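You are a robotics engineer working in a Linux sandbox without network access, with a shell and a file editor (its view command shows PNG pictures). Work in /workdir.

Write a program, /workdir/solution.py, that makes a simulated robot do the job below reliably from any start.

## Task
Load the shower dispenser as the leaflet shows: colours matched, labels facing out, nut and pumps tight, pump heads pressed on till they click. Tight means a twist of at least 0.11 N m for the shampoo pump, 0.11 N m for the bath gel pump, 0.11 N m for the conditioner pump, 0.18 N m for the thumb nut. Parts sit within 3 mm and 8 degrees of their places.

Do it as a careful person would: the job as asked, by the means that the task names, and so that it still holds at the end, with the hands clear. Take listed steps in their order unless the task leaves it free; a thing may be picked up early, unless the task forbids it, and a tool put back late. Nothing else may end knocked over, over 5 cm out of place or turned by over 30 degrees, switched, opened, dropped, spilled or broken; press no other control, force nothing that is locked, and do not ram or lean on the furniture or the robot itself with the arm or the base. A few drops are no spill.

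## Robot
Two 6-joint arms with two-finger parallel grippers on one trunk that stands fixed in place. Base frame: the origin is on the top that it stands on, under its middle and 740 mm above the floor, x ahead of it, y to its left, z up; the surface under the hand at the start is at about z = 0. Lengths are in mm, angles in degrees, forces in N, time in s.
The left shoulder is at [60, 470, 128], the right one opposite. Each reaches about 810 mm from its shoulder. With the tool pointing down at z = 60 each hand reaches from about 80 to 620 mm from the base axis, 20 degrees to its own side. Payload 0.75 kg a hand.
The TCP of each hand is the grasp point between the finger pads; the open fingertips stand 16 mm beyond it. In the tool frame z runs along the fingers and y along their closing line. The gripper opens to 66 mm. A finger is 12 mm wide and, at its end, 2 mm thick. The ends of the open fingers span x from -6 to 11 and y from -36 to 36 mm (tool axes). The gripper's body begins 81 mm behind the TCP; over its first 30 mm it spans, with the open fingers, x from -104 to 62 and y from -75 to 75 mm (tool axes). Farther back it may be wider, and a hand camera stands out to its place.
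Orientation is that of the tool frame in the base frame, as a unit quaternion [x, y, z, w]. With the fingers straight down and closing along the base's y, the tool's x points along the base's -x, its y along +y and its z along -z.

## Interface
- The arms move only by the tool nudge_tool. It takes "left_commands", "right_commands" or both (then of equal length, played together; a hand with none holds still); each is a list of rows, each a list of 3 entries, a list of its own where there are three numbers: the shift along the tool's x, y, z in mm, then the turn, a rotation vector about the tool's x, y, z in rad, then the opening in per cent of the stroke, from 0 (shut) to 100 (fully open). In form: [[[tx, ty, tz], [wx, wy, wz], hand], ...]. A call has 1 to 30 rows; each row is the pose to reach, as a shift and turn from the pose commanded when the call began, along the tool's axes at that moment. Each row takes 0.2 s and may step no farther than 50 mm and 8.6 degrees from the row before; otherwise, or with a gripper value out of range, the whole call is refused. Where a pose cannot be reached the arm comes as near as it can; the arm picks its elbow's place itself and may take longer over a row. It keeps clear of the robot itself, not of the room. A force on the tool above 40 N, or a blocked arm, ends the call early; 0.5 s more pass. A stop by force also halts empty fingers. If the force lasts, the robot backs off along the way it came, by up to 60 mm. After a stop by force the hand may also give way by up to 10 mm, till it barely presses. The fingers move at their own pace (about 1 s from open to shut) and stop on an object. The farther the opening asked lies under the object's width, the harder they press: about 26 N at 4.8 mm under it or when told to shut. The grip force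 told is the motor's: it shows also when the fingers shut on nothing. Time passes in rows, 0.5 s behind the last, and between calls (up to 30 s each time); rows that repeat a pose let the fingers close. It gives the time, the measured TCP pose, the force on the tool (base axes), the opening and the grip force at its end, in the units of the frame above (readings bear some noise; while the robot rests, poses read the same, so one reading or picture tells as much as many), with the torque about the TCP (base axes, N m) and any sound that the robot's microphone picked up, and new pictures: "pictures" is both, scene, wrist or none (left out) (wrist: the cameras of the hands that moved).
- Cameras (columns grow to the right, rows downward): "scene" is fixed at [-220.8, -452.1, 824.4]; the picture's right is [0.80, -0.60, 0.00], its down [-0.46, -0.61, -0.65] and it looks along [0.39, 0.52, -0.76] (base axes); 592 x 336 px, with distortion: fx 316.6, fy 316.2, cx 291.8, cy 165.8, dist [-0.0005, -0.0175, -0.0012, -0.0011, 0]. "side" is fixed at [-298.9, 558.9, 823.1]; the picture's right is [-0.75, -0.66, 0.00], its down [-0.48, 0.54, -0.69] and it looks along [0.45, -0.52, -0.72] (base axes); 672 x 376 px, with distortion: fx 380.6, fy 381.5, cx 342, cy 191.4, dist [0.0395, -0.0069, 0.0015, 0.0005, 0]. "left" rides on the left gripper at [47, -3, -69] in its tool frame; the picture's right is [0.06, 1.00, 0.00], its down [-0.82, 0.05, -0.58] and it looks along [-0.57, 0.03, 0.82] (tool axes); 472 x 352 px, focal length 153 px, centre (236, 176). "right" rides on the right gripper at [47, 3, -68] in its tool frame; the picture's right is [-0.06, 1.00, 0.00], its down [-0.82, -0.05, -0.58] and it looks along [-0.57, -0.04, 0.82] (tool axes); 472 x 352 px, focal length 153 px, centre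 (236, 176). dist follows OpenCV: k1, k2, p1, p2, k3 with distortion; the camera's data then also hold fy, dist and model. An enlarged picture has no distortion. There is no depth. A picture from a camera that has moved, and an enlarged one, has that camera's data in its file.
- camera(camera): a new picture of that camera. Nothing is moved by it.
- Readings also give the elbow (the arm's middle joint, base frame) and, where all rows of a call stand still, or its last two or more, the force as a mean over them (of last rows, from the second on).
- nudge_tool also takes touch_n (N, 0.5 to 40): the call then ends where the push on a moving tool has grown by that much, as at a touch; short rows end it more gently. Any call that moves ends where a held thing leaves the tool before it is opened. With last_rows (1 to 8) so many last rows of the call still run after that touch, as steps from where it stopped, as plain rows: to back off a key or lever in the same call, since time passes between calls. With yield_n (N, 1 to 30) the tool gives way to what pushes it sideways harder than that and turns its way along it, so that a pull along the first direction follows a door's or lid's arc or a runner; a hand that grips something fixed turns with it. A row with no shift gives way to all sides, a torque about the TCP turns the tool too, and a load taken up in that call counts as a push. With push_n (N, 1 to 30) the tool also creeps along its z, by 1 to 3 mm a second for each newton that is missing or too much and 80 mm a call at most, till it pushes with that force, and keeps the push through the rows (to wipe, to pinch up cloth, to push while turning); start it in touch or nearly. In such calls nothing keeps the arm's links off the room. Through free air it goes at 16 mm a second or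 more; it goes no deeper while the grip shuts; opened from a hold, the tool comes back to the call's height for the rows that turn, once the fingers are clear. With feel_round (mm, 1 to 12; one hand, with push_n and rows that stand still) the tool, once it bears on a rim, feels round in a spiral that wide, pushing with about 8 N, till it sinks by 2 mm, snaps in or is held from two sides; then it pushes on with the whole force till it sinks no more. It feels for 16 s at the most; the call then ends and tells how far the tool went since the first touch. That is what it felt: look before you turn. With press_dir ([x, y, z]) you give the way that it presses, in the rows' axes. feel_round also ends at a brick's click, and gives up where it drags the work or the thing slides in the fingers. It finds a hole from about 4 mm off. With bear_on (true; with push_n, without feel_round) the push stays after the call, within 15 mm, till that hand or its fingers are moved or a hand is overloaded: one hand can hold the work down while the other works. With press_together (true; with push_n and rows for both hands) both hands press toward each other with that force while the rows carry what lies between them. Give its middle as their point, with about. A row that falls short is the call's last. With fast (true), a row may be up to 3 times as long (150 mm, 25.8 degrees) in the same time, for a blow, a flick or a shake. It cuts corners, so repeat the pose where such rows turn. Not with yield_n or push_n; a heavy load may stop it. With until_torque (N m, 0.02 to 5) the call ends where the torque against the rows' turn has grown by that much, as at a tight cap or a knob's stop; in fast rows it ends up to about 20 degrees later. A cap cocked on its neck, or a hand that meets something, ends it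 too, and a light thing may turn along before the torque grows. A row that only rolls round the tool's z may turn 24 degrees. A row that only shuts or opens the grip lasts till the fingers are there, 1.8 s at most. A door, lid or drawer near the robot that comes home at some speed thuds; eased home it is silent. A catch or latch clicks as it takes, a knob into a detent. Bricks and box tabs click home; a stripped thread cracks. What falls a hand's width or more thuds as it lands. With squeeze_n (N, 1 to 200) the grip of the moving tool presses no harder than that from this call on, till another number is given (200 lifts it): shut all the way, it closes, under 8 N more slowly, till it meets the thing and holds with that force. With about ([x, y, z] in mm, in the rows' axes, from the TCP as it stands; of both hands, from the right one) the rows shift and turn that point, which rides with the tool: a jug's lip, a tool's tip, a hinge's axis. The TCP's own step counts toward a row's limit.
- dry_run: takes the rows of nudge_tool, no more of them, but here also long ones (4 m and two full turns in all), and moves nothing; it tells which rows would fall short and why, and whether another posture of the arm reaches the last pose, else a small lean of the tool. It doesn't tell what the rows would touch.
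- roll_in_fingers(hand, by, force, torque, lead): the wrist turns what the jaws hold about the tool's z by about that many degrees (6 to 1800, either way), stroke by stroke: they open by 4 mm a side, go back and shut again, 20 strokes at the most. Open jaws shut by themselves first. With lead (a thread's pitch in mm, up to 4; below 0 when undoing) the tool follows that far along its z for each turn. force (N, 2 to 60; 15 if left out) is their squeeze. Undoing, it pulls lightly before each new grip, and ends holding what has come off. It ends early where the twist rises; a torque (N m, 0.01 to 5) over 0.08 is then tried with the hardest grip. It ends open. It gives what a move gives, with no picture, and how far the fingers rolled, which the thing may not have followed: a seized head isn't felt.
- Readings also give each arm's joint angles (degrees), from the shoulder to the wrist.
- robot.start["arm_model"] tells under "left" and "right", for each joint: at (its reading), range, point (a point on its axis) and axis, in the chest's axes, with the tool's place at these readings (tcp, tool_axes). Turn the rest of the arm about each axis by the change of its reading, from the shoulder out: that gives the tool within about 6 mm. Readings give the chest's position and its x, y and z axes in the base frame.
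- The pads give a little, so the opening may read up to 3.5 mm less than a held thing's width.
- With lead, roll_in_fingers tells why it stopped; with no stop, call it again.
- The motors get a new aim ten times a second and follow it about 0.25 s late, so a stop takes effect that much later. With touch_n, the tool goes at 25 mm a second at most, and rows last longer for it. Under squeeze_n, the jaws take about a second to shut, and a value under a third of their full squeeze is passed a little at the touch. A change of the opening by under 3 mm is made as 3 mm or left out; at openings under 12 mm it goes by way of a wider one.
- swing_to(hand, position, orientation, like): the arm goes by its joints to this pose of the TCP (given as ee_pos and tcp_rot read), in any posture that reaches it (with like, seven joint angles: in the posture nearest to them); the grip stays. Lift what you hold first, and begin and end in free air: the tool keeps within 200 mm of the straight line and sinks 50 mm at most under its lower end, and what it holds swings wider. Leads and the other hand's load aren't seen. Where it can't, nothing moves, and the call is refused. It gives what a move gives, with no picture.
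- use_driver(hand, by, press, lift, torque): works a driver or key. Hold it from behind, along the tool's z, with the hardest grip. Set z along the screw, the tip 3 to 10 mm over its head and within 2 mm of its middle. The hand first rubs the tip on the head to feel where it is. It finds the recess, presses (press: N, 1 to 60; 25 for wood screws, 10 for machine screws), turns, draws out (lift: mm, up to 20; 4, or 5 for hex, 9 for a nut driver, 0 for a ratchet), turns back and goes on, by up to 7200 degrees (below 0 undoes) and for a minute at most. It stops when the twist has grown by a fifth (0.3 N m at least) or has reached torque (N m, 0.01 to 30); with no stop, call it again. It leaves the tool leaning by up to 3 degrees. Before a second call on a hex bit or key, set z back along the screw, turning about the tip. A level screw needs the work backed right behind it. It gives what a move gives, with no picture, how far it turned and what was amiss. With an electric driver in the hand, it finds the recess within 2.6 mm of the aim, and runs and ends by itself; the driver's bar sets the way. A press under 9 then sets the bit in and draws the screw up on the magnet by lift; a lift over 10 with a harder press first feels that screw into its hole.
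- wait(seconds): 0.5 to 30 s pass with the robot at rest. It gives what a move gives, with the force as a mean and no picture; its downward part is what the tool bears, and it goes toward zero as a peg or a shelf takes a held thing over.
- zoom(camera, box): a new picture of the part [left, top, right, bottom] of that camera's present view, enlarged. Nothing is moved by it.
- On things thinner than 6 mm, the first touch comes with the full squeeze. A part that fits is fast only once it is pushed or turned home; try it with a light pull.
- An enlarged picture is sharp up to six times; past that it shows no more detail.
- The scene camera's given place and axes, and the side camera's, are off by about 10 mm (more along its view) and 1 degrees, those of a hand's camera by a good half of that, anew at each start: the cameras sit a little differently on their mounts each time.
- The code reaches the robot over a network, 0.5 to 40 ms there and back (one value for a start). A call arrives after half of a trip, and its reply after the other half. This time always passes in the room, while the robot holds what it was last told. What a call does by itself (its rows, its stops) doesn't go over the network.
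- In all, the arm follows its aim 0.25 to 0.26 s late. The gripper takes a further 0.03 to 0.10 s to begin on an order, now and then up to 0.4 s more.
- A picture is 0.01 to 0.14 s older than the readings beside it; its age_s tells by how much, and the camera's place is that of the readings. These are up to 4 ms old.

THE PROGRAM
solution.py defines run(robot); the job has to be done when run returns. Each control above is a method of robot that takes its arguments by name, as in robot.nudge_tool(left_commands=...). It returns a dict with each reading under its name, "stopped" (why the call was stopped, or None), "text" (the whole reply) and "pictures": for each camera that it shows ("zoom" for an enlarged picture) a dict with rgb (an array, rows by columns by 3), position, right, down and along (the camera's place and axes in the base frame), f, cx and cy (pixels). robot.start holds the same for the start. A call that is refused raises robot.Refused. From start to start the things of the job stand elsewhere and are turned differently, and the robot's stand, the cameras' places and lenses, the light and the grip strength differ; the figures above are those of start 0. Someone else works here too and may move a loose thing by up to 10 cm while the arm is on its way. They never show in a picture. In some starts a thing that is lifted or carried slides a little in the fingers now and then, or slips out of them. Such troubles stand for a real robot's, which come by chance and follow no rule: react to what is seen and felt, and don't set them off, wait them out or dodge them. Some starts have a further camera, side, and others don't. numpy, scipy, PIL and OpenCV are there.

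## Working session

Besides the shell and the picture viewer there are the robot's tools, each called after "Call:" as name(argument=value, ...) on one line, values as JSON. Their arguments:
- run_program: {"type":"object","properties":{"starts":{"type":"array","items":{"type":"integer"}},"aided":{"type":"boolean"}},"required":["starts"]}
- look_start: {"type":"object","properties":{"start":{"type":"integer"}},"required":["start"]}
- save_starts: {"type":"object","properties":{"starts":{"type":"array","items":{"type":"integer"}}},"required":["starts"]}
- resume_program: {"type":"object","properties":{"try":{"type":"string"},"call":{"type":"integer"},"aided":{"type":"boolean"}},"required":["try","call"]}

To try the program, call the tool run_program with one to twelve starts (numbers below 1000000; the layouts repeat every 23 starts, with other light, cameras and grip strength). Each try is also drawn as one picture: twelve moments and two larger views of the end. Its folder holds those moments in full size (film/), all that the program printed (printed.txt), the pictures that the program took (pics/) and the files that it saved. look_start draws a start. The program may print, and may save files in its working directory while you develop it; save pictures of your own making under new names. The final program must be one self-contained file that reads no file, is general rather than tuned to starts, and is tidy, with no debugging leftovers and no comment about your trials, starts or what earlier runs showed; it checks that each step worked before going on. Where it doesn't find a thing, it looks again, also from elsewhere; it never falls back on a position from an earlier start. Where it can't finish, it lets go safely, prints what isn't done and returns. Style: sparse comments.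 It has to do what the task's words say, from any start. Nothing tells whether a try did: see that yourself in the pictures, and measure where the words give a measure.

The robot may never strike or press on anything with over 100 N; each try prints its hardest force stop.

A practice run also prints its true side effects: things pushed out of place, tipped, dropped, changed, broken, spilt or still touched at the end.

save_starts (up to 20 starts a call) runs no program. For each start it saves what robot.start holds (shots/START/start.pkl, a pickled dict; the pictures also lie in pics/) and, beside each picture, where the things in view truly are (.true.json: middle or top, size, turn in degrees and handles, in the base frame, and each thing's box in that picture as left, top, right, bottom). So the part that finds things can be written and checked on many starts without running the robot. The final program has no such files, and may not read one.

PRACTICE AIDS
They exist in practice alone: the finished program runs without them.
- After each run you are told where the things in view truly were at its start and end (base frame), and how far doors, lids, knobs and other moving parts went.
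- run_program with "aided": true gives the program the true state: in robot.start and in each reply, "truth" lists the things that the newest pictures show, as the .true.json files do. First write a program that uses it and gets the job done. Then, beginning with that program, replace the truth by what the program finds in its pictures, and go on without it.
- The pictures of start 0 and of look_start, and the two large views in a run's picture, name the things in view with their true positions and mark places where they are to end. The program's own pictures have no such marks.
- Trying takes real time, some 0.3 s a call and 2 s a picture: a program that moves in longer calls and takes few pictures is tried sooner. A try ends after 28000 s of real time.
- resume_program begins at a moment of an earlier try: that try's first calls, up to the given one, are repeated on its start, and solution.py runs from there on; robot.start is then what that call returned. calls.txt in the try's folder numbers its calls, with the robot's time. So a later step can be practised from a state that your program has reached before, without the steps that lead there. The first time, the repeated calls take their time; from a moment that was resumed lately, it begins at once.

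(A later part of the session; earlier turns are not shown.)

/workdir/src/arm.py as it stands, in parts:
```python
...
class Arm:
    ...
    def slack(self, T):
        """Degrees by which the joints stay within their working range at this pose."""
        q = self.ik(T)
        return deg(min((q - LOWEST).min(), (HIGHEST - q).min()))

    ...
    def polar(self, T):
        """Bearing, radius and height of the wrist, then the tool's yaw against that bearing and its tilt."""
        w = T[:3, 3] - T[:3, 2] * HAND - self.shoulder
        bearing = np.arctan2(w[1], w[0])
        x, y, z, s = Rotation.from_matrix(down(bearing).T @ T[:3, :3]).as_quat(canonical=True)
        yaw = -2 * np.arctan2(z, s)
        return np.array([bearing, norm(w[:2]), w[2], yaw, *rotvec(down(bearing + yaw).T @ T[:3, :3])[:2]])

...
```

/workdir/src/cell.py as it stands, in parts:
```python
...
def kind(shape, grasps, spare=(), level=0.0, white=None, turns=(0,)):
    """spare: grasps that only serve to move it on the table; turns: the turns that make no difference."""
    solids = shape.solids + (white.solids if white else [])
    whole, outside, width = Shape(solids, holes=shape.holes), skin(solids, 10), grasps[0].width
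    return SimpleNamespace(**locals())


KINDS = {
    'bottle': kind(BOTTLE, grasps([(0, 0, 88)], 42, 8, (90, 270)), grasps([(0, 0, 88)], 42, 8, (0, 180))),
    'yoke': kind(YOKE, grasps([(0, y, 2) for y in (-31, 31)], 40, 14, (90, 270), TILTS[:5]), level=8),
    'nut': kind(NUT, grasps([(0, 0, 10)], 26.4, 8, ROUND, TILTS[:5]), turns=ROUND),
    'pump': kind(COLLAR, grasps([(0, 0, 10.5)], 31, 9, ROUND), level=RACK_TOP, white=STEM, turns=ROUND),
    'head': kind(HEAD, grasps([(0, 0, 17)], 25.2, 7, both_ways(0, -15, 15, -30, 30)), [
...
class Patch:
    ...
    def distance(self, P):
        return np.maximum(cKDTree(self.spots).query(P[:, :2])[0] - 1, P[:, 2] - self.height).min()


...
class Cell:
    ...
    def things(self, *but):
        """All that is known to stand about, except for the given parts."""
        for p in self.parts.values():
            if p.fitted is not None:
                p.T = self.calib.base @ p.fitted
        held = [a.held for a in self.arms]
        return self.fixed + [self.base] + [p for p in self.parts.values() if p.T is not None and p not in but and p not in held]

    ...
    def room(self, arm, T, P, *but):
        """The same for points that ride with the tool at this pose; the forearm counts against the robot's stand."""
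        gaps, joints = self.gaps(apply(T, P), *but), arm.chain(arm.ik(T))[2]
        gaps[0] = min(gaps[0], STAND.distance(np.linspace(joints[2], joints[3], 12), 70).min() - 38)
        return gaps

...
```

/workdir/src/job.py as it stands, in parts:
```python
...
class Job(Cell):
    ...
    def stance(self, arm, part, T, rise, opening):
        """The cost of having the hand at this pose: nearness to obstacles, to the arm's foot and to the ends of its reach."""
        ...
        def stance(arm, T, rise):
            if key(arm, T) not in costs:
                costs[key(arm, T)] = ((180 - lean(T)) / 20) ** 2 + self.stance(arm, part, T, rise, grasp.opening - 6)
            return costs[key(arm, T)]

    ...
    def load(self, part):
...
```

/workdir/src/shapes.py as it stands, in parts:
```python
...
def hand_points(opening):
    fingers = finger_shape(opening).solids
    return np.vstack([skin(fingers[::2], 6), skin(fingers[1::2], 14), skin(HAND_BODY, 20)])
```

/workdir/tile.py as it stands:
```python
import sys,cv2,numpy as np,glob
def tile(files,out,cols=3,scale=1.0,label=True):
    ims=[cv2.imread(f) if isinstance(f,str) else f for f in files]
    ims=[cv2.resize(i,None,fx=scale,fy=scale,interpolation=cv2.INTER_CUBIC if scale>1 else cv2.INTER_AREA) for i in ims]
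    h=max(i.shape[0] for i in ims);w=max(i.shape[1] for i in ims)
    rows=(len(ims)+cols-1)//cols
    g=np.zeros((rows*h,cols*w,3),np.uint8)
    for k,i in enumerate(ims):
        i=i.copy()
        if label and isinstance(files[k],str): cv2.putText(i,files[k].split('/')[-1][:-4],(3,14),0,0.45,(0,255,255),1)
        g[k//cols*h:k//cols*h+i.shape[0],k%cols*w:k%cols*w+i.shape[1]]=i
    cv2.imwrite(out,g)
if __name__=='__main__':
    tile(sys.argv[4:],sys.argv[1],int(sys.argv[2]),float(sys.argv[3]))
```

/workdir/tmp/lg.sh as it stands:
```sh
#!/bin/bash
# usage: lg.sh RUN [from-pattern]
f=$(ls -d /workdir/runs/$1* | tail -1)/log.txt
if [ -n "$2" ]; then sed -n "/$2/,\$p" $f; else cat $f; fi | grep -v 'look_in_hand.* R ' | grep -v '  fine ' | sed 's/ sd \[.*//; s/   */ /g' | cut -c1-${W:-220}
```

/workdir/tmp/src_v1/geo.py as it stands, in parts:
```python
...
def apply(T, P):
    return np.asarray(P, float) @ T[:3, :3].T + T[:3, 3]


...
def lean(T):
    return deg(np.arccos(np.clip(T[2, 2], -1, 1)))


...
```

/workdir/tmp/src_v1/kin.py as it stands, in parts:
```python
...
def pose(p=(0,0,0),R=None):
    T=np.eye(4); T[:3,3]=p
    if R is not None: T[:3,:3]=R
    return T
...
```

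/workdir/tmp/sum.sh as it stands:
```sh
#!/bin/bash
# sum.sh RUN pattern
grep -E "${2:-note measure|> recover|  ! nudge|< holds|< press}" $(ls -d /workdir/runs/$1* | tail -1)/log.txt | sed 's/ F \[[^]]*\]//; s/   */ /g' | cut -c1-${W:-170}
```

```bash
cd /workdir; W=200 tmp/lg.sh 036_start1 '> do bath gel head' | grep -v 'fit#' | head -90
```

```text
1052 937.3 > do bath gel head
1052 937.3 > load bath gel head
1052 937.3 > bring bath gel head
1052 937.3 > inspect bath gel head
1054 942.1 < go right T([ 114.9 -314. 149. ] y-109 l180) q[ 70. -36. 137. 0. 79. -1.]
1061 942.1 < plan_to_seat None
1061 942.1 > relay bath gel head
1065 942.1 < plan_to_seat {0.8, right, {T([ 2.1 1.2 24. ] y-150 l180), 25.2, 7, T([0. 0. 0.] y0 l0)}, T([0. 0. 0.] y0 l0)}
1065 942.1 > take right bath gel head {T([-10.8 5.8 22.5] y-90 l153), 46.8, 8, T([0. 0. 0.] y0 l0)}
1067 948.2 < go right T([ 93. -334.7 59.8] y-94 l153) q[ 80. -10. 141. -3. 76. -4.]
1070 949.8 < settle True [-0.1 0.5 -0.7 | -0.5 0.2 0.0]
1072 950.8 < settle True [-0.3 0.4 0.9 | 0.3 -0.2 -0.3]
1075 952.4 < settle True [-0.2 0.2 0.4 | -0.1 0.1 0.0]
1076 954.0 < set_opening 0.0 -> 44.9 33N
1078 955.2 > set_down right T([ 100. -240. 0.] y-0 l0)
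1080 958.5 < go right T([ 89. -235.2 62.6] y-91 l154) q[ 85. 5. 122. -2. 79. -3.]
1083 960.1 < settle True [-0.2 0.4 -1.0 | -0.1 0.2 0.1]
1086 962.7 < settle True [-0.0 -0.4 0.5 | -0.4 -0.0 0.1]
1087 963.8 > let_go right
1089 965.6 < set_opening 54.8 -> 55.1 0N
1090 966.7 > inspect bath gel head
1092 968.9 < go right T([ 108. -198.2 147.4] y-100 l180) q[ 80. -14. 120. -0. 73. 0.]
1095 968.9 < plan_to_seat {0.8, right, {T([ 2.1 1.2 24. ] y-150 l180), 25.2, 7, T([0. 0. 0.] y0 l0)}, T([0. 0. 0.] y0 l0)}
1095 968.9 > take right bath gel head {T([ 2.1 1.2 24. ] y-150 l180), 25.2, 7, T([0. 0. 0.] y0 l0)}
1097 972.8 < go right T([ 101.1 -241.2 62.1] y-150 l180) q[ 80. -13. 139. -0. 55. 50.]
1099 973.6 < settle True [-0.0 0.7 0.4 | 0.2 -0.0 -0.0]
1102 975.4 < settle True [0.6 1.0 0.6 | 0.3 -0.1 0.0]
1105 977.0 < settle True [0.1 -0.1 -0.1 | 0.1 0.1 0.1]
1106 978.2 < set_opening 0.0 -> 23.4 33N
1110 982.4 < go right T([165.1 -52.3 208.9] y-151 l180) q[76. 14. 75. 0. 90. 46.]
1110 982.4 > line_up right (10, 3) [0. 0. 0.]
1113 982.4 < home miss [-1.7 -1.4 -40.1 | -0.1 -0.4 -0.3] hold T([ 2.1 -0.1 24.7] y-150 l180) op 23.4
1116 985.9 < settle True [0.1 -0.2 -0.2 | 0.2 -0.3 0.1]
1119 985.9 < home miss [0.4 -0.6 -22.7 | 0.2 -0.2 0.1] hold T([ 2.1 -0.1 24.7] y-150 l180) op 23.4
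1120 987.3 < settle True [0.0 0.0 0.5 | 0.2 -0.0 0.2]
1123 987.3 < home miss [0.1 -0.0 -15.7 | 0.2 -0.0 0.1] hold T([ 2.1 -0.1 24.8] y-150 l180) op 23.4
1123 987.3 > slide_in right T([165.5 -52.1 166.9] y-151 l180)
1124 989.0 note slide_in 7.75 11.25 tq -0.07 tw -0.04 F [3.3, 11.6, 6.4]
1125 990.1 note slide_in 3.0 6.38 tq -0.02 tw -0.00 F [0.2, 3.7, 9.7]
1125 990.1 < slide_in True
1125 990.1 > press right T([165.5 -52.1 166.9] y-151 l180)
1126 991.0 note press 3.0 4.68 tq 0.0 tw 0.02 F [2.0, 5.3, 16.2]
1127 992.0 ! nudge_tool None ['heard: snap']
1127 992.0 note press 6.0 0.11 tq -0.06 tw 0.02 F [1.6, 3.5, 13.3]
1128 992.9 note press 9.0 -0.18 tq -0.03 tw 0.02 F [3.6, 9.1, 18.5]
1128 992.9 < press True
1128 992.9 > let_go right 45
1130 994.7 < set_opening 33.2 -> 33.3 0N
1131 995.9 > check right bath gel head 0 2.2
1131 995.9 > measure right bath gel head 0
1135 998.9 < go right T([127.1 -52.8 271.4] y-180 l150) q[ 95. 12. 71. -30. 98. 90.]
1137 998.9 note measure 0.58 [-0.66 -0.15 0.9 ] [ 0.66 0.73 -0.07] tq 0.1 tw 0.02 F [-0.4, 3.0, -3.8]
1137 998.9 == done bath gel head
1137 998.9 == checkpoint head_orange call 1137
1137 998.9 > do conditioner head
1137 998.9 > load conditioner head
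1137 998.9 > bring conditioner head
1137 998.9 > inspect conditioner head
1139 1002.5 < go right T([ 44.5 -98.1 146.6] y-142 l180) q[ 92. 4. 100. 0. 75. 54.]
1143 1002.5 < plan_to_seat {1.2, right, {T([ 2.1 1.2 24. ] y-150 l180), 25.2, 7, T([0. 0. 0.] y0 l0)}, T([0. 0. 0.] y0 l0)}
1143 1002.5 > take right conditioner head {T([ 2.1 1.2 24. ] y-150 l180), 25.2, 7, T([0. 0. 0.] y0 l0)}
1145 1005.4 < go right T([ 14.8 -123.6 62.5] y-163 l180) q[ 98. 7. 115. 0. 59. 80.]
1147 1006.2 < settle True [-1.0 1.1 0.6 | 0.3 0.1 0.1]
1149 1007.2 < settle True [-0.6 0.6 2.4 | 0.1 0.2 -0.0]
1153 1009.5 < settle True [0.3 0.5 -0.1 | -0.0 -0.1 -0.2]
1154 1010.8 < set_opening 0.0 -> 23.4 33N
1158 1014.7 < go right T([ 164.3 -112.4 209.3] y-150 l179) q[73. 2. 91. 1. 87. 44.]
1158 1014.7 > line_up right (10, 3) [0. 0. 0.]
1161 1014.7 < home miss [0.5 0.1 -41.2 | -0.5 -0.4 2.6] hold T([ 1.8 -0.2 25.5] y-147 l179) op 23.4
1163 1016.9 < settle True [-0.2 -0.5 2.3 | -0.0 -0.1 -0.1]
1166 1016.9 < home miss [-0.3 -0.6 -20.9 | -0.3 -0.2 -0.1] hold T([ 1.7 -0.1 25.6] y-147 l180) op 23.4
1174 1023.3 < settle True [-0.4 -0.1 0.4 | -0.5 -0.3 -0.0]
1177 1023.3 < home miss [-0.0 0.0 -14.9 | -0.6 -0.4 -0.0] hold T([ 1.8 -0.1 25.5] y-147 l180) op 23.4
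1177 1023.3 > slide_in right T([ 164.4 -111.6 167.3] y-148 l180)
1178 1024.8 note slide_in 7.75 9.76 tq 0.0 tw 0.05 F [0.5, 2.8, 8.1]
1179 1025.7 note slide_in 3.0 6.23 tq -0.01 tw 0.04 F [1.7, 5.2, 11.6]
1179 1025.7 < slide_in True
1179 1025.7 > press right T([ 164.4 -111.6 167.3] y-148 l180)
1180 1026.6 note press 3.0 4.93 tq -0.02 tw 0.01 F [1.8, 3.9, 16.0]
1181 1027.5 ! nudge_tool None ['heard: snap']
1181 1027.5 note press 6.0 0.57 tq 0.0 tw 0.02 F [1.4, 5.5, 15.4]
1182 1028.5 note press 9.0 0.48 tq -0.03 tw 0.02 F [1.1, 3.8, 17.0]
1182 1028.5 < press True
1182 1028.5 > let_go right 45
1184 1030.3 < set_opening 33.2 -> 33.3 0N
1185 1031.5 > check right conditioner head 0 2.2
1185 1031.5 > measure right conditioner head 0
1189 1034.3 < go right T([ 126.4 -112.5 271.4] y-180 l150) q[ 95. -0. 87. -30. 95. 93.]
1191 1034.3 note measure 0.62 [-0.41 -0.18 0.59] [-0.06 0.88 0.01] tq 0.15 tw 0.06 F [0.7, -1.9, -6.6]
1191 1034.3 == done conditioner head
```

```bash
cd /workdir; sed -i 's#f=$(ls -d /workdir/runs/$1\* | tail -1)/log.txt#f=$(ls -d /workdir/runs/$1 2>/dev/null || ls -d /workdir/runs/$1* | tail -1)/log.txt#' tmp/lg.sh; sed -i 's#$(ls -d /workdir/runs/$1\* | tail -1)#$(ls -d /workdir/runs/$1 2>/dev/null || ls -d /workdir/runs/$1* | tail -1)#' tmp/sum.sh; W=200 tmp/lg.sh 036_start1 '> do bath gel head' | grep -v 'fit#' | head -70; cat tmp/calls.py
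```

```text
1175 1071.0 > do bath gel head
1175 1071.0 > load bath gel head
1175 1071.0 > bring bath gel head
1175 1071.0 > inspect bath gel head
1177 1076.3 < go right T([ 125.8 -306.3 141.2] y-67 l180) q[ 68. -33. 137. 0. 76. -46.]
1182 1076.3 < plan_to_seat None
1182 1076.3 > relay bath gel head
1186 1076.3 < plan_to_seat {0.8, right, {T([ 2.1 1.2 24. ] y-150 l180), 25.2, 7, T([0. 0. 0.] y0 l0)}, T([0. 0. 0.] y0 l0)}
1186 1076.3 > take right bath gel head {T([-4. 3.6 24.6] y-42 l160), 25.2, 9, T([ 0. -17.1 0.5] y0 l20)}
1187 1080.5 ! nudge_tool None []
1187 1080.5 > recover bath gel head the right arm was stopped: out of reach
1188 1081.2 < set_opening 65.9 -> 65.9 0N
1189 1082.3 > load bath gel head
1189 1082.3 > bring bath gel head
1189 1082.3 > inspect bath gel head
1192 1085.8 < go right T([ 125.5 -304.6 137. ] y-66 l180) q[ 68. -33. 137. 0. 76. -45.]
1197 1085.8 < plan_to_seat None
1197 1085.8 > relay bath gel head
1199 1085.8 < plan_to_seat {0.8, right, {T([ 2.1 1.2 24. ] y-150 l180), 25.2, 7, T([0. 0. 0.] y0 l0)}, T([0. 0. 0.] y0 l0)}
1199 1085.8 > take right bath gel head {T([ 3.4 2. 25.4] y-150 l170), 25.2, 9, T([ 0. 17.1 0.5] y0 l20)}
1201 1091.3 < go right T([ 137.3 -333.1 63.5] y-117 l158) q[ 81. -18. 146. -17. 69. 25.]
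1204 1093.0 < settle True [0.0 0.4 -0.4 | -0.3 -0.0 -0.0]
1207 1094.7 < settle True [-0.2 0.6 1.1 | 0.2 0.3 -0.2]
1213 1098.4 ! nudge_tool stopped in row 1 (right hand): the force on the tool passed its limit at 43 N (the reading ['stops so far: 1, the hardest at 43 N']
1213 1098.4 < settle False [-0.8 -1.4 -3.1 | 1.1 -0.1 -1.3]
1214 1099.8 < set_opening 0.0 -> 23.7 32N
1216 1100.9 > set_down right T([ 100. -240. 0.] y-0 l0)
1219 1105.4 < go right T([ 105.3 -229.7 67. ] y-156 l143) q[ 77. 12. 114. 1. 90. 50.]
1221 1106.5 < settle True [0.4 0.7 0.1 | 0.1 -0.1 -0.1]
1222 1108.2 ! nudge_tool stopped in row 3 (right hand): the force on the tool passed its limit at 40 N (the reading ['stops so far: 2, the hardest at 43 N']
1222 1108.2 > recover bath gel head the right arm was stopped: stopped in row 3 (right hand): the force on the tool passed its
1223 1108.9 < set_opening 0.0 -> 23.7 31N
1224 1110.0 > set_down right T([ 146.4 -355. -0.3] y33 l0)
1227 1114.1 < go right T([ 145.1 -347.2 68.3] y-119 l157) q[ 77. -21. 147. -18. 71. 23.]
1230 1115.6 < settle True [0.1 -0.2 -0.8 | -0.7 0.0 -0.0]
1232 1117.5 < settle True [-0.5 0.4 -0.3 | -0.4 0.2 -0.1]
1233 1118.6 > let_go right
1235 1120.2 < set_opening 33.2 -> 33.6 0N
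1236 1121.3 > load bath gel head
1236 1121.3 > bring bath gel head
1236 1121.3 > inspect bath gel head
1238 1124.7 < go right T([ 128. -305.1 138.4] y-67 l180) q[ 68. -33. 137. -0. 75. -45.]
1243 1124.7 < plan_to_seat None
1243 1124.7 > relay bath gel head
1250 1124.7 < plan_to_seat {0.8, right, {T([ 2.1 1.2 24. ] y-150 l180), 25.2, 7, T([0. 0. 0.] y0 l0)}, T([0. 0. 0.] y0 l0)}
1250 1124.7 > take right bath gel head {T([ 3.4 2. 25.4] y-150 l170), 25.2, 9, T([ 0. 17.1 0.5] y0 l20)}
1252 1132.2 < go right T([ 138.2 -334.5 63.3] y-117 l158) q[ 81. -18. 146. -17. 69. 24.]
1255 1133.8 < settle True [0.3 0.7 1.1 | 0.4 0.4 0.1]
1258 1135.5 < settle True [-0.1 0.1 0.2 | 0.0 0.0 -0.3]
1261 1137.4 ! nudge_tool stopped in row 1 (right hand): the force on the tool passed its limit at 40 N (the reading ['stops so far: 3, the hardest at 43 N']
1261 1137.4 < settle False [-0.3 -1.8 -2.7 | 0.5 -0.1 -1.4]
1262 1138.7 < set_opening 0.0 -> 23.7 31N
1264 1139.8 > set_down right T([ 100. -240. 0.] y-0 l0)
1267 1144.6 < go right T([ 107.2 -229.1 64.9] y-162 l138) q[ 77. 15. 111. 1. 94. 53.]
1273 1149.1 ! nudge_tool stopped in row 2 (right hand): the force on the tool passed its limit at 43 N (the reading ['stops so far: 4, the hardest at 43 N']
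1273 1149.1 < settle False [-4.6 -1.3 -6.5 | -0.1 2.3 2.1]
1274 1150.2 ! nudge_tool stopped in row 3 (right hand): the force on the tool passed its limit at 54 N (the reading ['stops so far: 5, the hardest at 54 N']
1274 1150.2 > recover bath gel head the right arm was stopped: stopped in row 3 (right hand): the force on the tool passed its
1275 1151.0 < set_opening 0.0 -> 23.7 31N
1276 1152.1 > set_down right T([ 146.6 -356.8 -0.1] y32 l0)
1279 1156.1 < go right T([ 146.8 -343.7 65.2] y-129 l138) q[ 79. -1. 138. -18. 83. 29.]
1281 1157.4 < settle True [-0.2 0.7 -0.2 | -0.1 0.1 -0.2]
1282 1158.7 ! nudge_tool stopped in row 3 (right hand): the force on the tool passed its limit at 40 N (the reading ['stops so far: 6, the hardest at 54 N']
1282 1158.7 > recover bath gel head the right arm was stopped: stopped in row 3 (right hand): the force on the tool passed its
1283 1159.4 < set_opening 0.0 -> 23.7 31N
1284 1160.5 > set_down right T([ 146.6 -356.8 -0.1] y32 l0)
1287 1162.7 < go right T([ 147.7 -347.2 67.7] y-123 l156) q[ 73. -17. 144. -15. 73. 21.]
1289 1163.5 < settle True [-0.0 0.6 -1.0 | 0.0 -0.1 0.2]
1291 1165.6 ! nudge_tool stopped in row 1 (right hand): the force on the tool passed its limit at 43 N (the reading ['stops so far: 7, the hardest at 54 N']
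1291 1165.6 < settle False [1.3 -2.6 -3.3 | -1.1 1.1 1.6]
import pickle,sys,numpy as np
np.set_printoptions(suppress=True,linewidth=220,precision=2)
run,a,b=sys.argv[1],int(sys.argv[2]),int(sys.argv[3])
for n,f,k,r in pickle.load(open(f'/workdir/runs/{run}/calls.pkl','rb')):
    if a<=n<=b and f not in('zoom','camera'):
        s='left' if 'left_commands' in k or k.get('hand')=='left' else 'right'; rows=k.get(s+'_commands',[])
        print(n,f[:5],len(rows),rows and (np.round(rows[-1][0],1).tolist(),round(rows[-1][2])),r[s+'_ee_pos'],r[s+'_joint angles'],'F',r[s+'_ft_force'],r[s+'_torque'],r[s+'_opening'],(r['stopped'] or '')[11:17],r.get('heard') or '')
```

```bash
cd /workdir; ls runs/036_start1 | head -30; ls shots/1; cat tmp/t_plan.py; grep -h 'spot' runs/036_start1/log.txt | head -14
```

```text
calls.pkl
calls.txt
ck_bottle_green.pkl
ck_bottle_orange.pkl
ck_bottle_pink.pkl
ck_head_green.pkl
ck_nut_brass.pkl
ck_pump_green.pkl
ck_pump_orange.pkl
ck_pump_pink.pkl
ck_survey.pkl
ck_yoke_black.pkl
film
film.png
fits
log.txt
pics
printed.txt
solution.py
pics
start.pkl
import sys,json,glob,pickle,time; sys.path[:0]=['src','.','tmp']
from job import *
NAMES={v:k for k,v in COLOURS.items()}
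def world(s):
    T={}
    for f in glob.glob(f'/workdir/shots/{s}/**/*.true.json',recursive=True):
        for t in json.load(open(f))['things']: T[t['name']]=t
    j=Job(SimpleNamespace(start=pickle.load(open(f'/workdir/shots/{s}/start.pkl','rb'))))
    pp=T['conditioner pump']; yaw=rad(pp['yaw']+90)
    j.calib.x[24:]=*(np.array(pp['centre'])+rz(yaw)@[-60,270,0])[:2],yaw
    j.pocket=dict(green=60,orange=0,pink=-60); j.truth={}
    for (sort,tint),p in j.parts.items():
        n={'bottle':f'square {COLOURS.get(tint)} bottle','pump':f'{COLOURS.get(tint)} pump','head':f'{COLOURS.get(tint)} pump head','yoke':'locking yoke','nut':'thumb nut'}[sort]
        if n not in T: print(s,'missing',n); continue
        t=T[n]; R=rz(rad(t['yaw']+90)); c=np.array(t['centre'])
        p.T=pose(c-R@{'bottle':[0,0,63],'pump':[0,0,-33.3],'head':[-10.6,0,10.5],'yoke':[22,0,2.5],'nut':[0,0,7.5]}[sort],R)
    j.fixed.append(Thing(RACK,pose([*pp['centre'][:2],0],rz(yaw)),'wood'))
    for a in j.arms:
        def send(aims,grip=None,a=a,**k):
            a.aim=np.array(aims[-1]); a.motors=a.aim+a.sag(a.aim)
            if grip is not None: a.grip=grip; a.opening=grip*.66
            return True
        a.send=send; a.confirm_aim=lambda:None; a.reaches=lambda T:SHUNNED.distance(apply(T,hand_points(41))).min()>3; a.snap=lambda *x:None; a.lost=False
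        a.follow(a.arc(pose([290, 450 * a.side, 320], down(0))))
    return j
if __name__=='__main__':
  for s in map(int,sys.argv[1:]) if sys.argv[1:] else range(23):
    j=world(s); out=[]; t0=time.time()
    try:
      for a in j.arms:
        list(j.tour(a))
        for offset in (-110, 0, 265), (0, 0, 275), (70, 0, 275): j.visit(a, apply(j.calib.base, [15, 0, 25]), j.calib.base[:3, :3] @ offset)
      for p in j.steps():
        if p.T is None: continue
        j.visit(j.nearest(p.T[:3,3]),apply(p.T, [0, 0, p.shape.points[:, 2].max()]),(260 if p.sort=='yoke' else 190)*UP)
        w=j.plan_to_seat(p,p.T)
        if not w:
            def sd(arm,T): out.append('relay%s'%T[:2,3]); p.T=T
            j.take=lambda *a:None; j.set_down=sd; j.relay(p); w=j.plan_to_seat(p,p.T)
        c,a,g,turn=w.cost,w.arm,w.grasp.T,w.turn; out.append('%s%s:%s%d/%.0f'%(p.tint[0].upper(),p.sort[0],a and a.name[0],a and 180-lean(g) or 0,c))
        f=FITTINGS[p.sort]
        j.go(a,shifted(p.T@g,40*UP),opening=p.kind.width+16); a.move(p.T@g); a.held,a.hold=p,inv(g); a.move(shifted(a.T,lift(p,p.T)*UP),grip=p.kind.width/.66)
        H=j.calib.base@j.seat(p)@turn@g; j.go(a,shifted(H,(f.mouth+f.stages[0])*UP)); a.move(H); a.held=None; a.move(shifted(H,50*UP))
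        p.fitted=j.seat(p); j.things()
        j.visit(a, apply(p.T, [0, 0, p.kind.shape.points[:, 2].mean()]), j.calib.base[:3, :3] @ [-105, 0, 150])
        if f.pitch:
            a=min(j.arms, key=lambda a: j.stance(a, p, j.screw_grip(a, p), 45,p.kind.width)); j.go(a,shifted(j.screw_grip(a,p),45*UP),opening=p.kind.width+10)
            j.visit(a, apply(p.T, [0, 0, p.kind.shape.points[:, 2].mean()]), j.calib.base[:3, :3] @ [-105, 0, 150])
      j.park(j.active)
    except Trouble as e:
      import traceback; out.append('FAIL '+str(e)+str([f.lineno for f in traceback.extract_tb(e.__traceback__)]))
    print(s,' '.join(out),'%.0fs'%(time.time()-t0),flush=True)
  75  77.6   < spot shampoo bottle T([192.3 220.7  -1.9] y164 l0)
  75  77.6   < spot bath gel bottle T([259.9 118.8  -1.5] y-12 l0)
  75  77.6   < spot conditioner bottle T([305.7 279.1  -0. ] y-16 l0)
  75  77.6   < spot shampoo pump T([ 218.8 -382.6  112.4] y128 l0)
  75  77.6   < spot bath gel pump T([ 218.7 -258.   115. ] y1 l0)
  75  77.6   < spot conditioner pump T([ 218.3 -320.6  114.2] y22 l0)
  75  77.6   < spot yoke T([ 33.  180.4   9.4] y-4 l0)
  75  77.6   < spot shampoo head T([ 144.7 -284.4    2.8] y19 l0)
  75  77.6   < spot bath gel head T([ 144.5 -356.2    2.5] y31 l0)
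  75  77.6   < spot conditioner head T([   4.6 -162.4   -0.1] y-26 l0)
  75  77.6   < spot nut T([  25.7 -284.5    1.4] y89 l0)
```

```bash
cd /workdir; W=230 tmp/lg.sh 036_start1 '^1199 ' | head -32; cat tmp/fits.py; python tmp/calls.py 036_start1 1200 1223
```

```text
1199 1085.8 < plan_to_seat {0.8, right, {T([ 2.1 1.2 24. ] y-150 l180), 25.2, 7, T([0. 0. 0.] y0 l0)}, T([0. 0. 0.] y0 l0)}
1199 1085.8 > take right bath gel head {T([ 3.4 2. 25.4] y-150 l170), 25.2, 9, T([ 0. 17.1 0.5] y0 l20)}
1201 1091.3 < go right T([ 137.3 -333.1 63.5] y-117 l158) q[ 81. -18. 146. -17. 69. 25.]
1202 1091.3 fit#292 look orange 0.81 n331 [1.2 -0.3 0.6 | 0.1 0.1 -0.2]
1204 1093.0 < settle True [0.0 0.4 -0.4 | -0.3 -0.0 -0.0]
1205 1093.0 fit#293 look orange 0.82 n334 [0.1 0.1 0.3 | -0.0 0.1 -0.1]
1207 1094.7 < settle True [-0.2 0.6 1.1 | 0.2 0.3 -0.2]
1208 1094.7 fit#294 look orange 0.88 n344 [0.2 -0.1 0.2 | -0.1 0.1 0.0]
1213 1098.4 ! nudge_tool stopped in row 1 (right hand): the force on the tool passed its limit at 43 N (the reading ['stops so far: 1, the hardest at 43 N']
1213 1098.4 < settle False [-0.8 -1.4 -3.1 | 1.1 -0.1 -1.3]
1214 1099.8 < set_opening 0.0 -> 23.7 32N
1216 1100.9 fit#295 look_in_hand orange 0.34 n273 [-1.5 0.6 7.3 | 2.0 -1.2 1.7]
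1216 1100.9 > set_down right T([ 100. -240. 0.] y-0 l0)
1219 1105.4 < go right T([ 105.3 -229.7 67. ] y-156 l143) q[ 77. 12. 114. 1. 90. 50.]
1220 1105.4 fit#297 look_in_hand orange 0.57 n236 [0.6 0.0 -0.6 | -1.6 2.1 -0.9]
1221 1106.5 < settle True [0.4 0.7 0.1 | 0.1 -0.1 -0.1]
1222 1108.2 ! nudge_tool stopped in row 3 (right hand): the force on the tool passed its limit at 40 N (the reading ['stops so far: 2, the hardest at 43 N']
1222 1108.2 > recover bath gel head the right arm was stopped: stopped in row 3 (right hand): the force on the tool passed its
1223 1108.9 < set_opening 0.0 -> 23.7 31N
1224 1110.0 > set_down right T([ 146.4 -355. -0.3] y33 l0)
1227 1114.1 < go right T([ 145.1 -347.2 68.3] y-119 l157) q[ 77. -21. 147. -18. 71. 23.]
1228 1114.1 fit#299 look_in_hand orange 0.94 n242 [0.0 0.1 -0.0 | -0.2 -0.4 0.1]
1230 1115.6 < settle True [0.1 -0.2 -0.8 | -0.7 0.0 -0.0]
1232 1117.5 < settle True [-0.5 0.4 -0.3 | -0.4 0.2 -0.1]
1233 1118.6 > let_go right
1235 1120.2 < set_opening 33.2 -> 33.6 0N
1236 1121.3 > load bath gel head
1236 1121.3 > bring bath gel head
1236 1121.3 > inspect bath gel head
1238 1124.7 < go right T([ 128. -305.1 138.4] y-67 l180) q[ 68. -33. 137. -0. 75. -45.]
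1239 1124.7 fit#301 look orange R 0.96 n306 [-0.8 -1.1 -1.2 | 0.0 -0.0 0.0]
1240 1124.7 fit#302 look orange 0.98 n305 [-0.0 0.0 -0.1 | 0.0 -0.0 0.0]
import sys,cv2,numpy as np; sys.path[:0]=['.']
run=sys.argv[1]; ims=[]
for n in sys.argv[2:]:
    im=cv2.imread(f'runs/{run}/fits/{int(n):03d}.jpg')
    for k in range(0,im.shape[1],472):
        x=im[:,k:k+472].copy(); cv2.putText(x,n,(3,14),0,.5,(0,255,255),1); ims.append(x)
from tile import tile
tile(ims,'tmp/a.png',3)
1200 nudge 10 ([38.9, 10.0, 82.5], 100) [135.4, -330.8, 61.8] [81.1, -18.2, 0.0, 146.0, -16.6, 68.3, 21.8] F [0.1, 0.8, 4.3] [-0.23, 0.09, -0.07] 65.9  
1201 swing 0 [] [135.1, -331.4, 60.4] [81.2, -18.1, 0.0, 146.3, -16.7, 68.0, 22.0] F [0.2, 0.0, 5.3] [-0.26, 0.09, -0.11] 65.9  
1203 nudge 1 ([1.6, 2.3, 11.7], 100) [134.4, -335.6, 49.0] [81.1, -16.8, 0.0, 148.1, -16.8, 65.2, 23.0] F [-0.3, 2.1, 3.7] [-0.33, 0.04, -0.12] 65.9  
1204 nudge 1 ([-2.7, -0.3, -4.5], 100) [134.7, -334.2, 50.5] [81.0, -17.7, 0.0, 148.2, -16.9, 64.8, 23.0] F [1.1, 5.6, -1.6] [-0.29, 0.06, -0.17] 65.9  
1206 nudge 2 ([6.4, 8.3, 25.5], 100) [131.3, -341.7, 28.0] [81.6, -14.2, 0.0, 151.2, -17.5, 59.6, 25.4] F [0.4, 0.6, 5.5] [-0.26, 0.06, -0.18] 65.9  
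1207 nudge 1 ([-2.2, 0.5, -1.2], 100) [131.7, -340.2, 27.3] [81.9, -14.1, 0.0, 151.3, -17.9, 59.1, 26.0] F [1.2, 2.1, 2.0] [-0.28, 0.04, -0.1] 65.9  
1209 nudge 1 ([3.6, 1.6, 7.0], 100) [131.0, -340.5, 25.4] [82.0, -13.9, 0.0, 151.6, -17.9, 58.5, 25.8] F [-2.9, -4.7, 30.6] [-0.11, 0.64, -0.01] 64.8  
1210 nudge 1 ([-1.2, 0.5, 0.6], 100) [131.0, -340.0, 25.2] [82.0, -13.5, 0.0, 151.3, -17.8, 58.7, 25.2] F [-3.9, -10.8, 37.7] [0.54, 0.99, 0.18] 64.3  
1211 nudge 1 ([0.7, -0.9, -0.9], 100) [131.1, -340.1, 25.3] [81.9, -13.6, 0.0, 151.4, -17.8, 58.6, 25.2] F [-2.4, 2.4, 32.3] [-0.16, 0.93, -0.04] 64.5  
1212 nudge 1 ([-1.7, 0.4, -0.6], 100) [131.1, -340.1, 25.3] [81.9, -13.6, 0.0, 151.4, -17.8, 58.6, 25.2] F [-4.5, -9.5, 35.3] [0.49, 0.99, 0.14] 64.3  
1213 nudge 1 ([1.2, 0.3, 2.5], 100) [131.5, -339.8, 25.7] [82.0, -13.1, 0.0, 151.0, -17.9, 59.1, 24.9] F [0.5, 0.8, 8.0] [0.36, 0.38, 0.01] 65.3 row 1  
1214 nudge 1 ([0.0, 0.0, 0.0], 0) [131.4, -340.0, 25.6] [81.8, -13.2, 0.0, 151.1, -17.7, 59.0, 24.9] F [0.7, 5.9, 2.5] [-0.4, 0.01, -0.13] 23.7  
1215 nudge 3 ([-6.7, -15.5, -43.2], 0) [136.9, -329.1, 64.7] [80.5, -18.6, 0.0, 145.5, -16.4, 68.6, 20.7] F [-0.2, 1.0, -7.2] [0.27, -0.05, 0.11] 23.7  
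1217 swing 0 [] [136.9, -329.0, 65.2] [80.4, -18.7, 0.0, 145.4, -16.2, 68.7, 20.3] F [-1.0, 1.9, -1.1] [-0.09, -0.08, 0.05] 23.7  
1218 nudge 12 ([-75.7, 64.2, -31.4], 0) [108.6, -225.5, 68.9] [77.7, 11.9, 0.0, 114.1, 1.3, 88.8, 47.1] F [3.7, 1.9, 14.7] [1.09, -0.62, -0.42] 23.7  
1219 swing 0 [] [109.3, -225.4, 67.8] [77.6, 12.0, 0.0, 114.1, 1.3, 88.4, 47.2] F [3.4, 1.4, 16.2] [1.13, -0.64, -0.4] 23.7  
1221 nudge 3 ([5.7, -2.2, -5.5], 0) [100.5, -230.4, 66.4] [82.9, 2.3, 0.0, 123.1, -3.1, 76.3, 51.0] F [0.9, 9.3, -0.9] [-0.25, 0.09, -0.05] 23.7  
1222 nudge 3 ([-6.4, 10.7, 39.0], 0) [98.5, -222.0, 44.1] [84.1, 4.4, 0.0, 124.8, -3.9, 69.6, 57.7] F [0.3, 0.2, 1.7] [0.61, -0.41, 0.07] 23.7 row 3  
1223 nudge 1 ([0.0, 0.0, 0.0], 0) [98.5, -221.9, 44.1] [84.1, 4.4, 0.0, 124.8, -3.9, 69.6, 57.7] F [-0.7, -0.5, 1.0] [0.66, -0.48, 0.06] 23.7  
```

```bash
cd /workdir; grep -h 'spot' runs/036_start4/log.txt | head -14; grep '== check' runs/036_start4/log.txt; python - <<'E'
import pickle
for n,f,k,r in pickle.load(open('/workdir/runs/036_start4/calls.pkl','rb')):
    if 1219<n<1256 or n in (1304,1386):
        if f=='dry_run' or 'out of reach' in r['text']: print(n,f,len(k.get('right_commands',[])),[l for l in r['text'].split('\n') if not l.startswith(('left','right_','time','chest'))][0][:420])
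E
```

```text
  74  70.4   < spot shampoo bottle T([299.  196.3  -0. ] y-6 l0)
  74  70.4   < spot bath gel bottle T([177.2 120.2  -0.3] y6 l0)
  74  70.4   < spot conditioner bottle T([211.3 322.    1. ] y176 l0)
  74  70.4   < spot shampoo pump T([ 214.8 -381.8  113.3] y-174 l0)
  74  70.4   < spot bath gel pump T([ 214.8 -257.7  115.9] y-17 l0)
  74  70.4   < spot conditioner pump T([ 214.5 -319.8  116.7] y-19 l0)
  74  70.4   < spot yoke T([ 40.7 212.6  10.3] y26 l0)
  74  70.4   < spot shampoo head T([  96.7 -290.7    3.7] y20 l0)
  74  70.4   < spot bath gel head T([   9.7 -338.7    2.3] y29 l0)
  74  70.4   < spot conditioner head T([ 131.1 -200.5    0.9] y-28 l0)
  74  70.4   < spot nut T([  55.3 -105.1    0.6] y-65 l0)
  74  70.4 == checkpoint survey call 74
 127 118.8 == checkpoint bottle_pink call 127
 176 152.2 == checkpoint bottle_orange call 176
 229 190.8 == checkpoint bottle_green call 229
 277 227.9 == checkpoint yoke_black call 277
 415 392.9 == checkpoint nut_brass call 415
 533 508.3 == checkpoint pump_green call 533
 967 885.6 == checkpoint pump_orange call 967
1153 1049.5 == checkpoint pump_pink call 1153
1215 1093.1 == checkpoint head_green call 1215
1220 dry_run 10 right hand would fall short: row 10 (row 10: the arm would meet the robot's body; short by 87.0 mm and 0.0 degrees; no clear posture reaches the last pose from here; it does with the tool turned by [-7.0, -12.0, 5.0] degrees about the base axes)
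1221 dry_run 10 right hand would fall short: row 10 (row 10: the arm would meet the robot's body; short by 87.0 mm and 0.0 degrees; no clear posture reaches the last pose from here; it does with the tool turned by [-7.0, -12.0, 7.0] degrees about the base axes)
1222 dry_run 10 right hand would fall short: row 10 (row 10: the arm would meet the robot's body; short by 87.0 mm and 0.0 degrees; no clear posture reaches the last pose from here; it does with the tool turned by [-15.0, -26.0, 4.0] degrees about the base axes)
1223 dry_run 11 right hand would fall short: row 11 (row 11: the arm would meet the robot's body; short by 85.0 mm and 0.0 degrees; no clear posture reaches the last pose from here; it does with the tool turned by [-7.0, -11.0, 8.0] degrees about the base axes)
1224 dry_run 13 right hand would fall short: row 13 (row 13: the arm would meet the robot's body; short by 88.0 mm and 1.0 degrees; no clear posture reaches the last pose from here)
1225 dry_run 12 right hand would fall short: row 12 (row 12: the arm would meet the robot's body; short by 90.0 mm and 1.0 degrees; no clear posture reaches the last pose from here)
1226 dry_run 13 right hand would fall short: row 13 (row 13: the arm would meet the robot's body; short by 80.0 mm and 1.0 degrees; no clear posture reaches the last pose from here; it does with the tool turned by [-17.0, -21.0, -13.0] degrees about the base axes)
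1227 dry_run 12 right hand would fall short: row 12 (row 12: the arm would meet the robot's body; short by 83.0 mm and 1.0 degrees; no clear posture reaches the last pose from here; it does with the tool turned by [-19.0, -21.0, -11.0] degrees about the base axes)
1228 dry_run 12 right hand would fall short: row 12 (row 12: the arm would meet the robot's body; short by 88.0 mm and 0.0 degrees; no clear posture reaches the last pose from here)
1229 dry_run 20 right hand would fall short: row 20 (row 20: the arm would meet the robot's body; short by 85.0 mm and 0.0 degrees; no clear posture reaches the last pose from here; it does with the tool turned by [-15.0, -24.0, 10.0] degrees about the base axes)
1230 dry_run 12 right hand would fall short: row 12 (row 12: the arm would meet the robot's body; short by 84.0 mm and 1.0 degrees; no clear posture reaches the last pose from here)
1231 dry_run 20 right hand would fall short: row 20 (row 20: the arm would meet the robot's body; short by 85.0 mm and 0.0 degrees; no clear posture reaches the last pose from here; it does with the tool turned by [-7.0, -12.0, 7.0] degrees about the base axes)
1232 dry_run 20 right hand would fall short: row 20 (row 20: the arm would meet the robot's body; short by 76.0 mm and 0.0 degrees; no clear posture reaches the last pose from here; it does with the tool turned by [-29.0, -7.0, 3.0] degrees about the base axes)
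1233 dry_run 20 right hand would fall short: row 20 (row 20: the arm would meet the robot's body; short by 87.0 mm and 0.0 degrees; no clear posture reaches the last pose from here; it does with the tool turned by [-7.0, -11.0, 8.0] degrees about the base axes)
1234 dry_run 18 right hand would fall short: row 18 (row 18: the arm would meet the robot's body; short by 90.0 mm and 0.0 degrees; no clear posture reaches the last pose from here)
1235 dry_run 18 right hand would fall short: row 18 (row 18: the arm would meet the robot's body; short by 86.0 mm and 1.0 degrees; no clear posture reaches the last pose from here; it does with the tool turned by [-27.0, 0.0, -14.0] degrees about the base axes)
1236 dry_run 18 right hand would fall short: row 18 (row 18: the arm would meet the robot's body; short by 86.0 mm and 1.0 degrees; no clear posture reaches the last pose from here; it does with the tool turned by [-25.0, 0.0, -17.0] degrees about the base axes)
1237 dry_run 18 right hand would fall short: row 18 (row 18: the arm would meet the robot's body; short by 91.0 mm and 0.0 degrees; no clear posture reaches the last pose from here)
1238 dry_run 18 right hand would fall short: row 18 (row 18: the arm would meet the robot's body; short by 88.0 mm and 0.0 degrees; no clear posture reaches the last pose from here)
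1239 dry_run 18 right hand would fall short: row 18 (row 18: the arm would meet the robot's body; short by 86.0 mm and 1.0 degrees; no clear posture reaches the last pose from here)
1240 dry_run 14 right hand would fall short: row 14 (row 14: the arm would meet the robot's body; short by 90.0 mm and 1.0 degrees; no clear posture reaches the last pose from here)
1241 dry_run 8 right hand would fall short: row 8 (row 8: the arm would meet the robot's body; short by 58.0 mm and 0.0 degrees; no clear posture reaches the last pose from here; it does with the tool turned by [-27.0, -13.0, -1.0] degrees about the base axes)
1242 dry_run 8 right hand would fall short: row 8 (row 8: the arm would meet the robot's body; short by 33.0 mm and 0.0 degrees; no clear posture reaches the last pose from here; it does with the tool turned by [-13.0, -7.0, -3.0] degrees about the base axes)
1243 dry_run 8 right hand would fall short: row 8 (row 8: the arm would meet the robot's body; short by 29.0 mm and 0.0 degrees; no clear posture reaches the last pose from here; it does with the tool turned by [-13.0, -7.0, 1.0] degrees about the base axes)
1244 dry_run 9 right hand would fall short: row 9 (row 9: the arm would meet the robot's body; short by 10.0 mm and 0.0 degrees; no clear posture reaches the last pose from here; it does with the tool turned by [-5.0, -14.0, -1.0] degrees about the base axes)
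1245 dry_run 12 every row is in reach
1246 dry_run 8 every row is in reach
1247 dry_run 8 every row is in reach
1248 dry_run 11 every row is in reach
1254 nudge_tool 2 right hand out of reach, approached as far as the arm can: row 1 (row 1: the arm would meet the robot's body; short by 4.0 mm and 0.0 degrees)
1304 nudge_tool 12 right hand out of reach, approached as far as the arm can: row 11 (row 11: the arm would meet the robot's body; short by 10.0 mm and 0.0 degrees)
1386 nudge_tool 12 right hand out of reach, approached as far as the arm can: row 10 (row 10: the arm would meet the robot's body; short by 36.0 mm and 1.0 degrees)
```

```bash
cd /workdir; cat > tmp/t_foot.py <<'E'
import sys,pickle; sys.path[:0]=['src','.','tmp']
from job import *
np.set_printoptions(suppress=True,linewidth=220,precision=1)
j,n=pickle.load(open('runs/036_start4/ck_head_green.pkl','rb'))
p=j.parts['head','orange']; p.kind=KINDS['head']; p.T=pose([12.3,-338.5,0],rz(rad(28)))
arm=j.arms[1]; out=[]
for g in p.kind.spare:
    if g.width>40:
        T=p.T@g.T@g.skew; P=hand_points(round(g.opening-6))
        out.append((g.cost+((180-lean(T))/20)**2+j.stance(arm,p,T,40,g.opening-6),g.cost,lean(T),deg(arm.polar(T)[3:]),arm.slack(T),SHUNNED.distance(apply(T,P)).min(),j.room(arm,T,P,p).round(),norm(T[:2,3]-arm.shoulder[:2]),deg(arm.ik(T))))
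for o in sorted(out,key=lambda o:o[0])[:8]: print(*o)
print(j.rest[0].spots.mean(0), [t.T[:3,3] for t in j.things(p)])
E
python tmp/t_foot.py
```

```text
1.1548101803662842 0.0 160.00000000000003 [ 2.4 -0.  20. ] 24.903168677587136 18.477814776991636 [ 30.  63. 144. 236. 184. 134. 255. 202. 153. 152. 265. 109. 256. 375.  30.] 143.76357025608905 [115.6  -9.2 147.1  -0.9  62.1  -1.8]
1.1569378628975266 0.0 160.00000000000003 [-5.5 -0.  20. ] 24.824659709963324 17.511288653317195 [ 30.  54. 131. 210. 169. 133. 228. 187. 152. 133. 238. 108. 251. 363.  30.] 143.72214256421123 [111.5  -9.2 147.2   2.1  62.    4.1]
1.1635410743381922 0.0 160.00000000000003 [10.2 -0.  20. ] 24.582641386273284 17.510707293754933 [ 26.  74. 147. 239. 188. 139. 258. 206. 158. 156. 279. 115. 264. 396.  30.] 143.5947285748709 [119.8  -9.5 147.4  -4.   61.8  -7.8]
1.957488445933791 0.0 153.00000000000003 [ 2.1  0.  27. ] 28.690903066467897 25.857461109547216 [ 31.  69. 138. 230. 178. 129. 249. 196. 148. 147. 264. 103. 253. 366.  30.] 144.5410274679325 [115.9  -3.2 143.3  -1.1  66.9  -1.5]
1.959067156039057 0.0 153.00000000000003 [-4.9  0.  27. ] 28.593989321807175 23.21050163138483 [ 29.  58. 124. 200. 162. 125. 219. 180. 144. 130. 235. 101. 249. 352.  30.] 144.49339156465993 [110.9  -3.3 143.4   2.4  66.8   3.4]
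1.963959386934106 0.0 153.00000000000003 [ 9.2 -0.  27. ] 28.295163301672 19.766131559966652 [ 26.  76. 143. 235. 185. 137. 253. 202. 156. 154. 276. 112. 263. 390.  30.] 144.3468713743591 [120.8  -3.5 143.7  -4.6  66.6  -6.4]
2.6516367812544757 1.5 160.00000000000003 [ 2.4  0.  20. ] 25.44718417803036 20.52677481969448 [ 30.  63. 144. 236. 184. 134. 255. 202. 153. 151. 264. 110. 256. 374.  30.] 145.12909863643617 [115.6  -9.7 146.6  -0.9  63.1  -1.8]
2.653762233450522 1.5 160.00000000000003 [-5.4 -0.  20. ] 25.36798262883954 19.55999046382408 [ 30.  54. 131. 210. 168. 133. 228. 187. 152. 133. 236. 110. 251. 361.  30.] 145.0768109310309 [111.4  -9.7 146.6   2.1  63.    4.2]
[250.5 374.6] [array([0., 0., 0.]), array([ 214.7, -319.8,    0. ]), array([156.3, -50.7,   0. ]), array([156.4,   9.2,   8. ]), array([156.1, -50.3,   8. ]), array([ 156.4, -111.7,    8. ]), array([157. ,   9.4, 118.4]), array([156.7, -50.8, 118.4]), array([ 156.8, -110.6,  118.4]), array([156.3, -49.8, 113.5]), array([155.9,   9.3, 141.6]), array([ 131.1, -200.5,    0.9]), array([208.8, -50.9, 118.5])]
```

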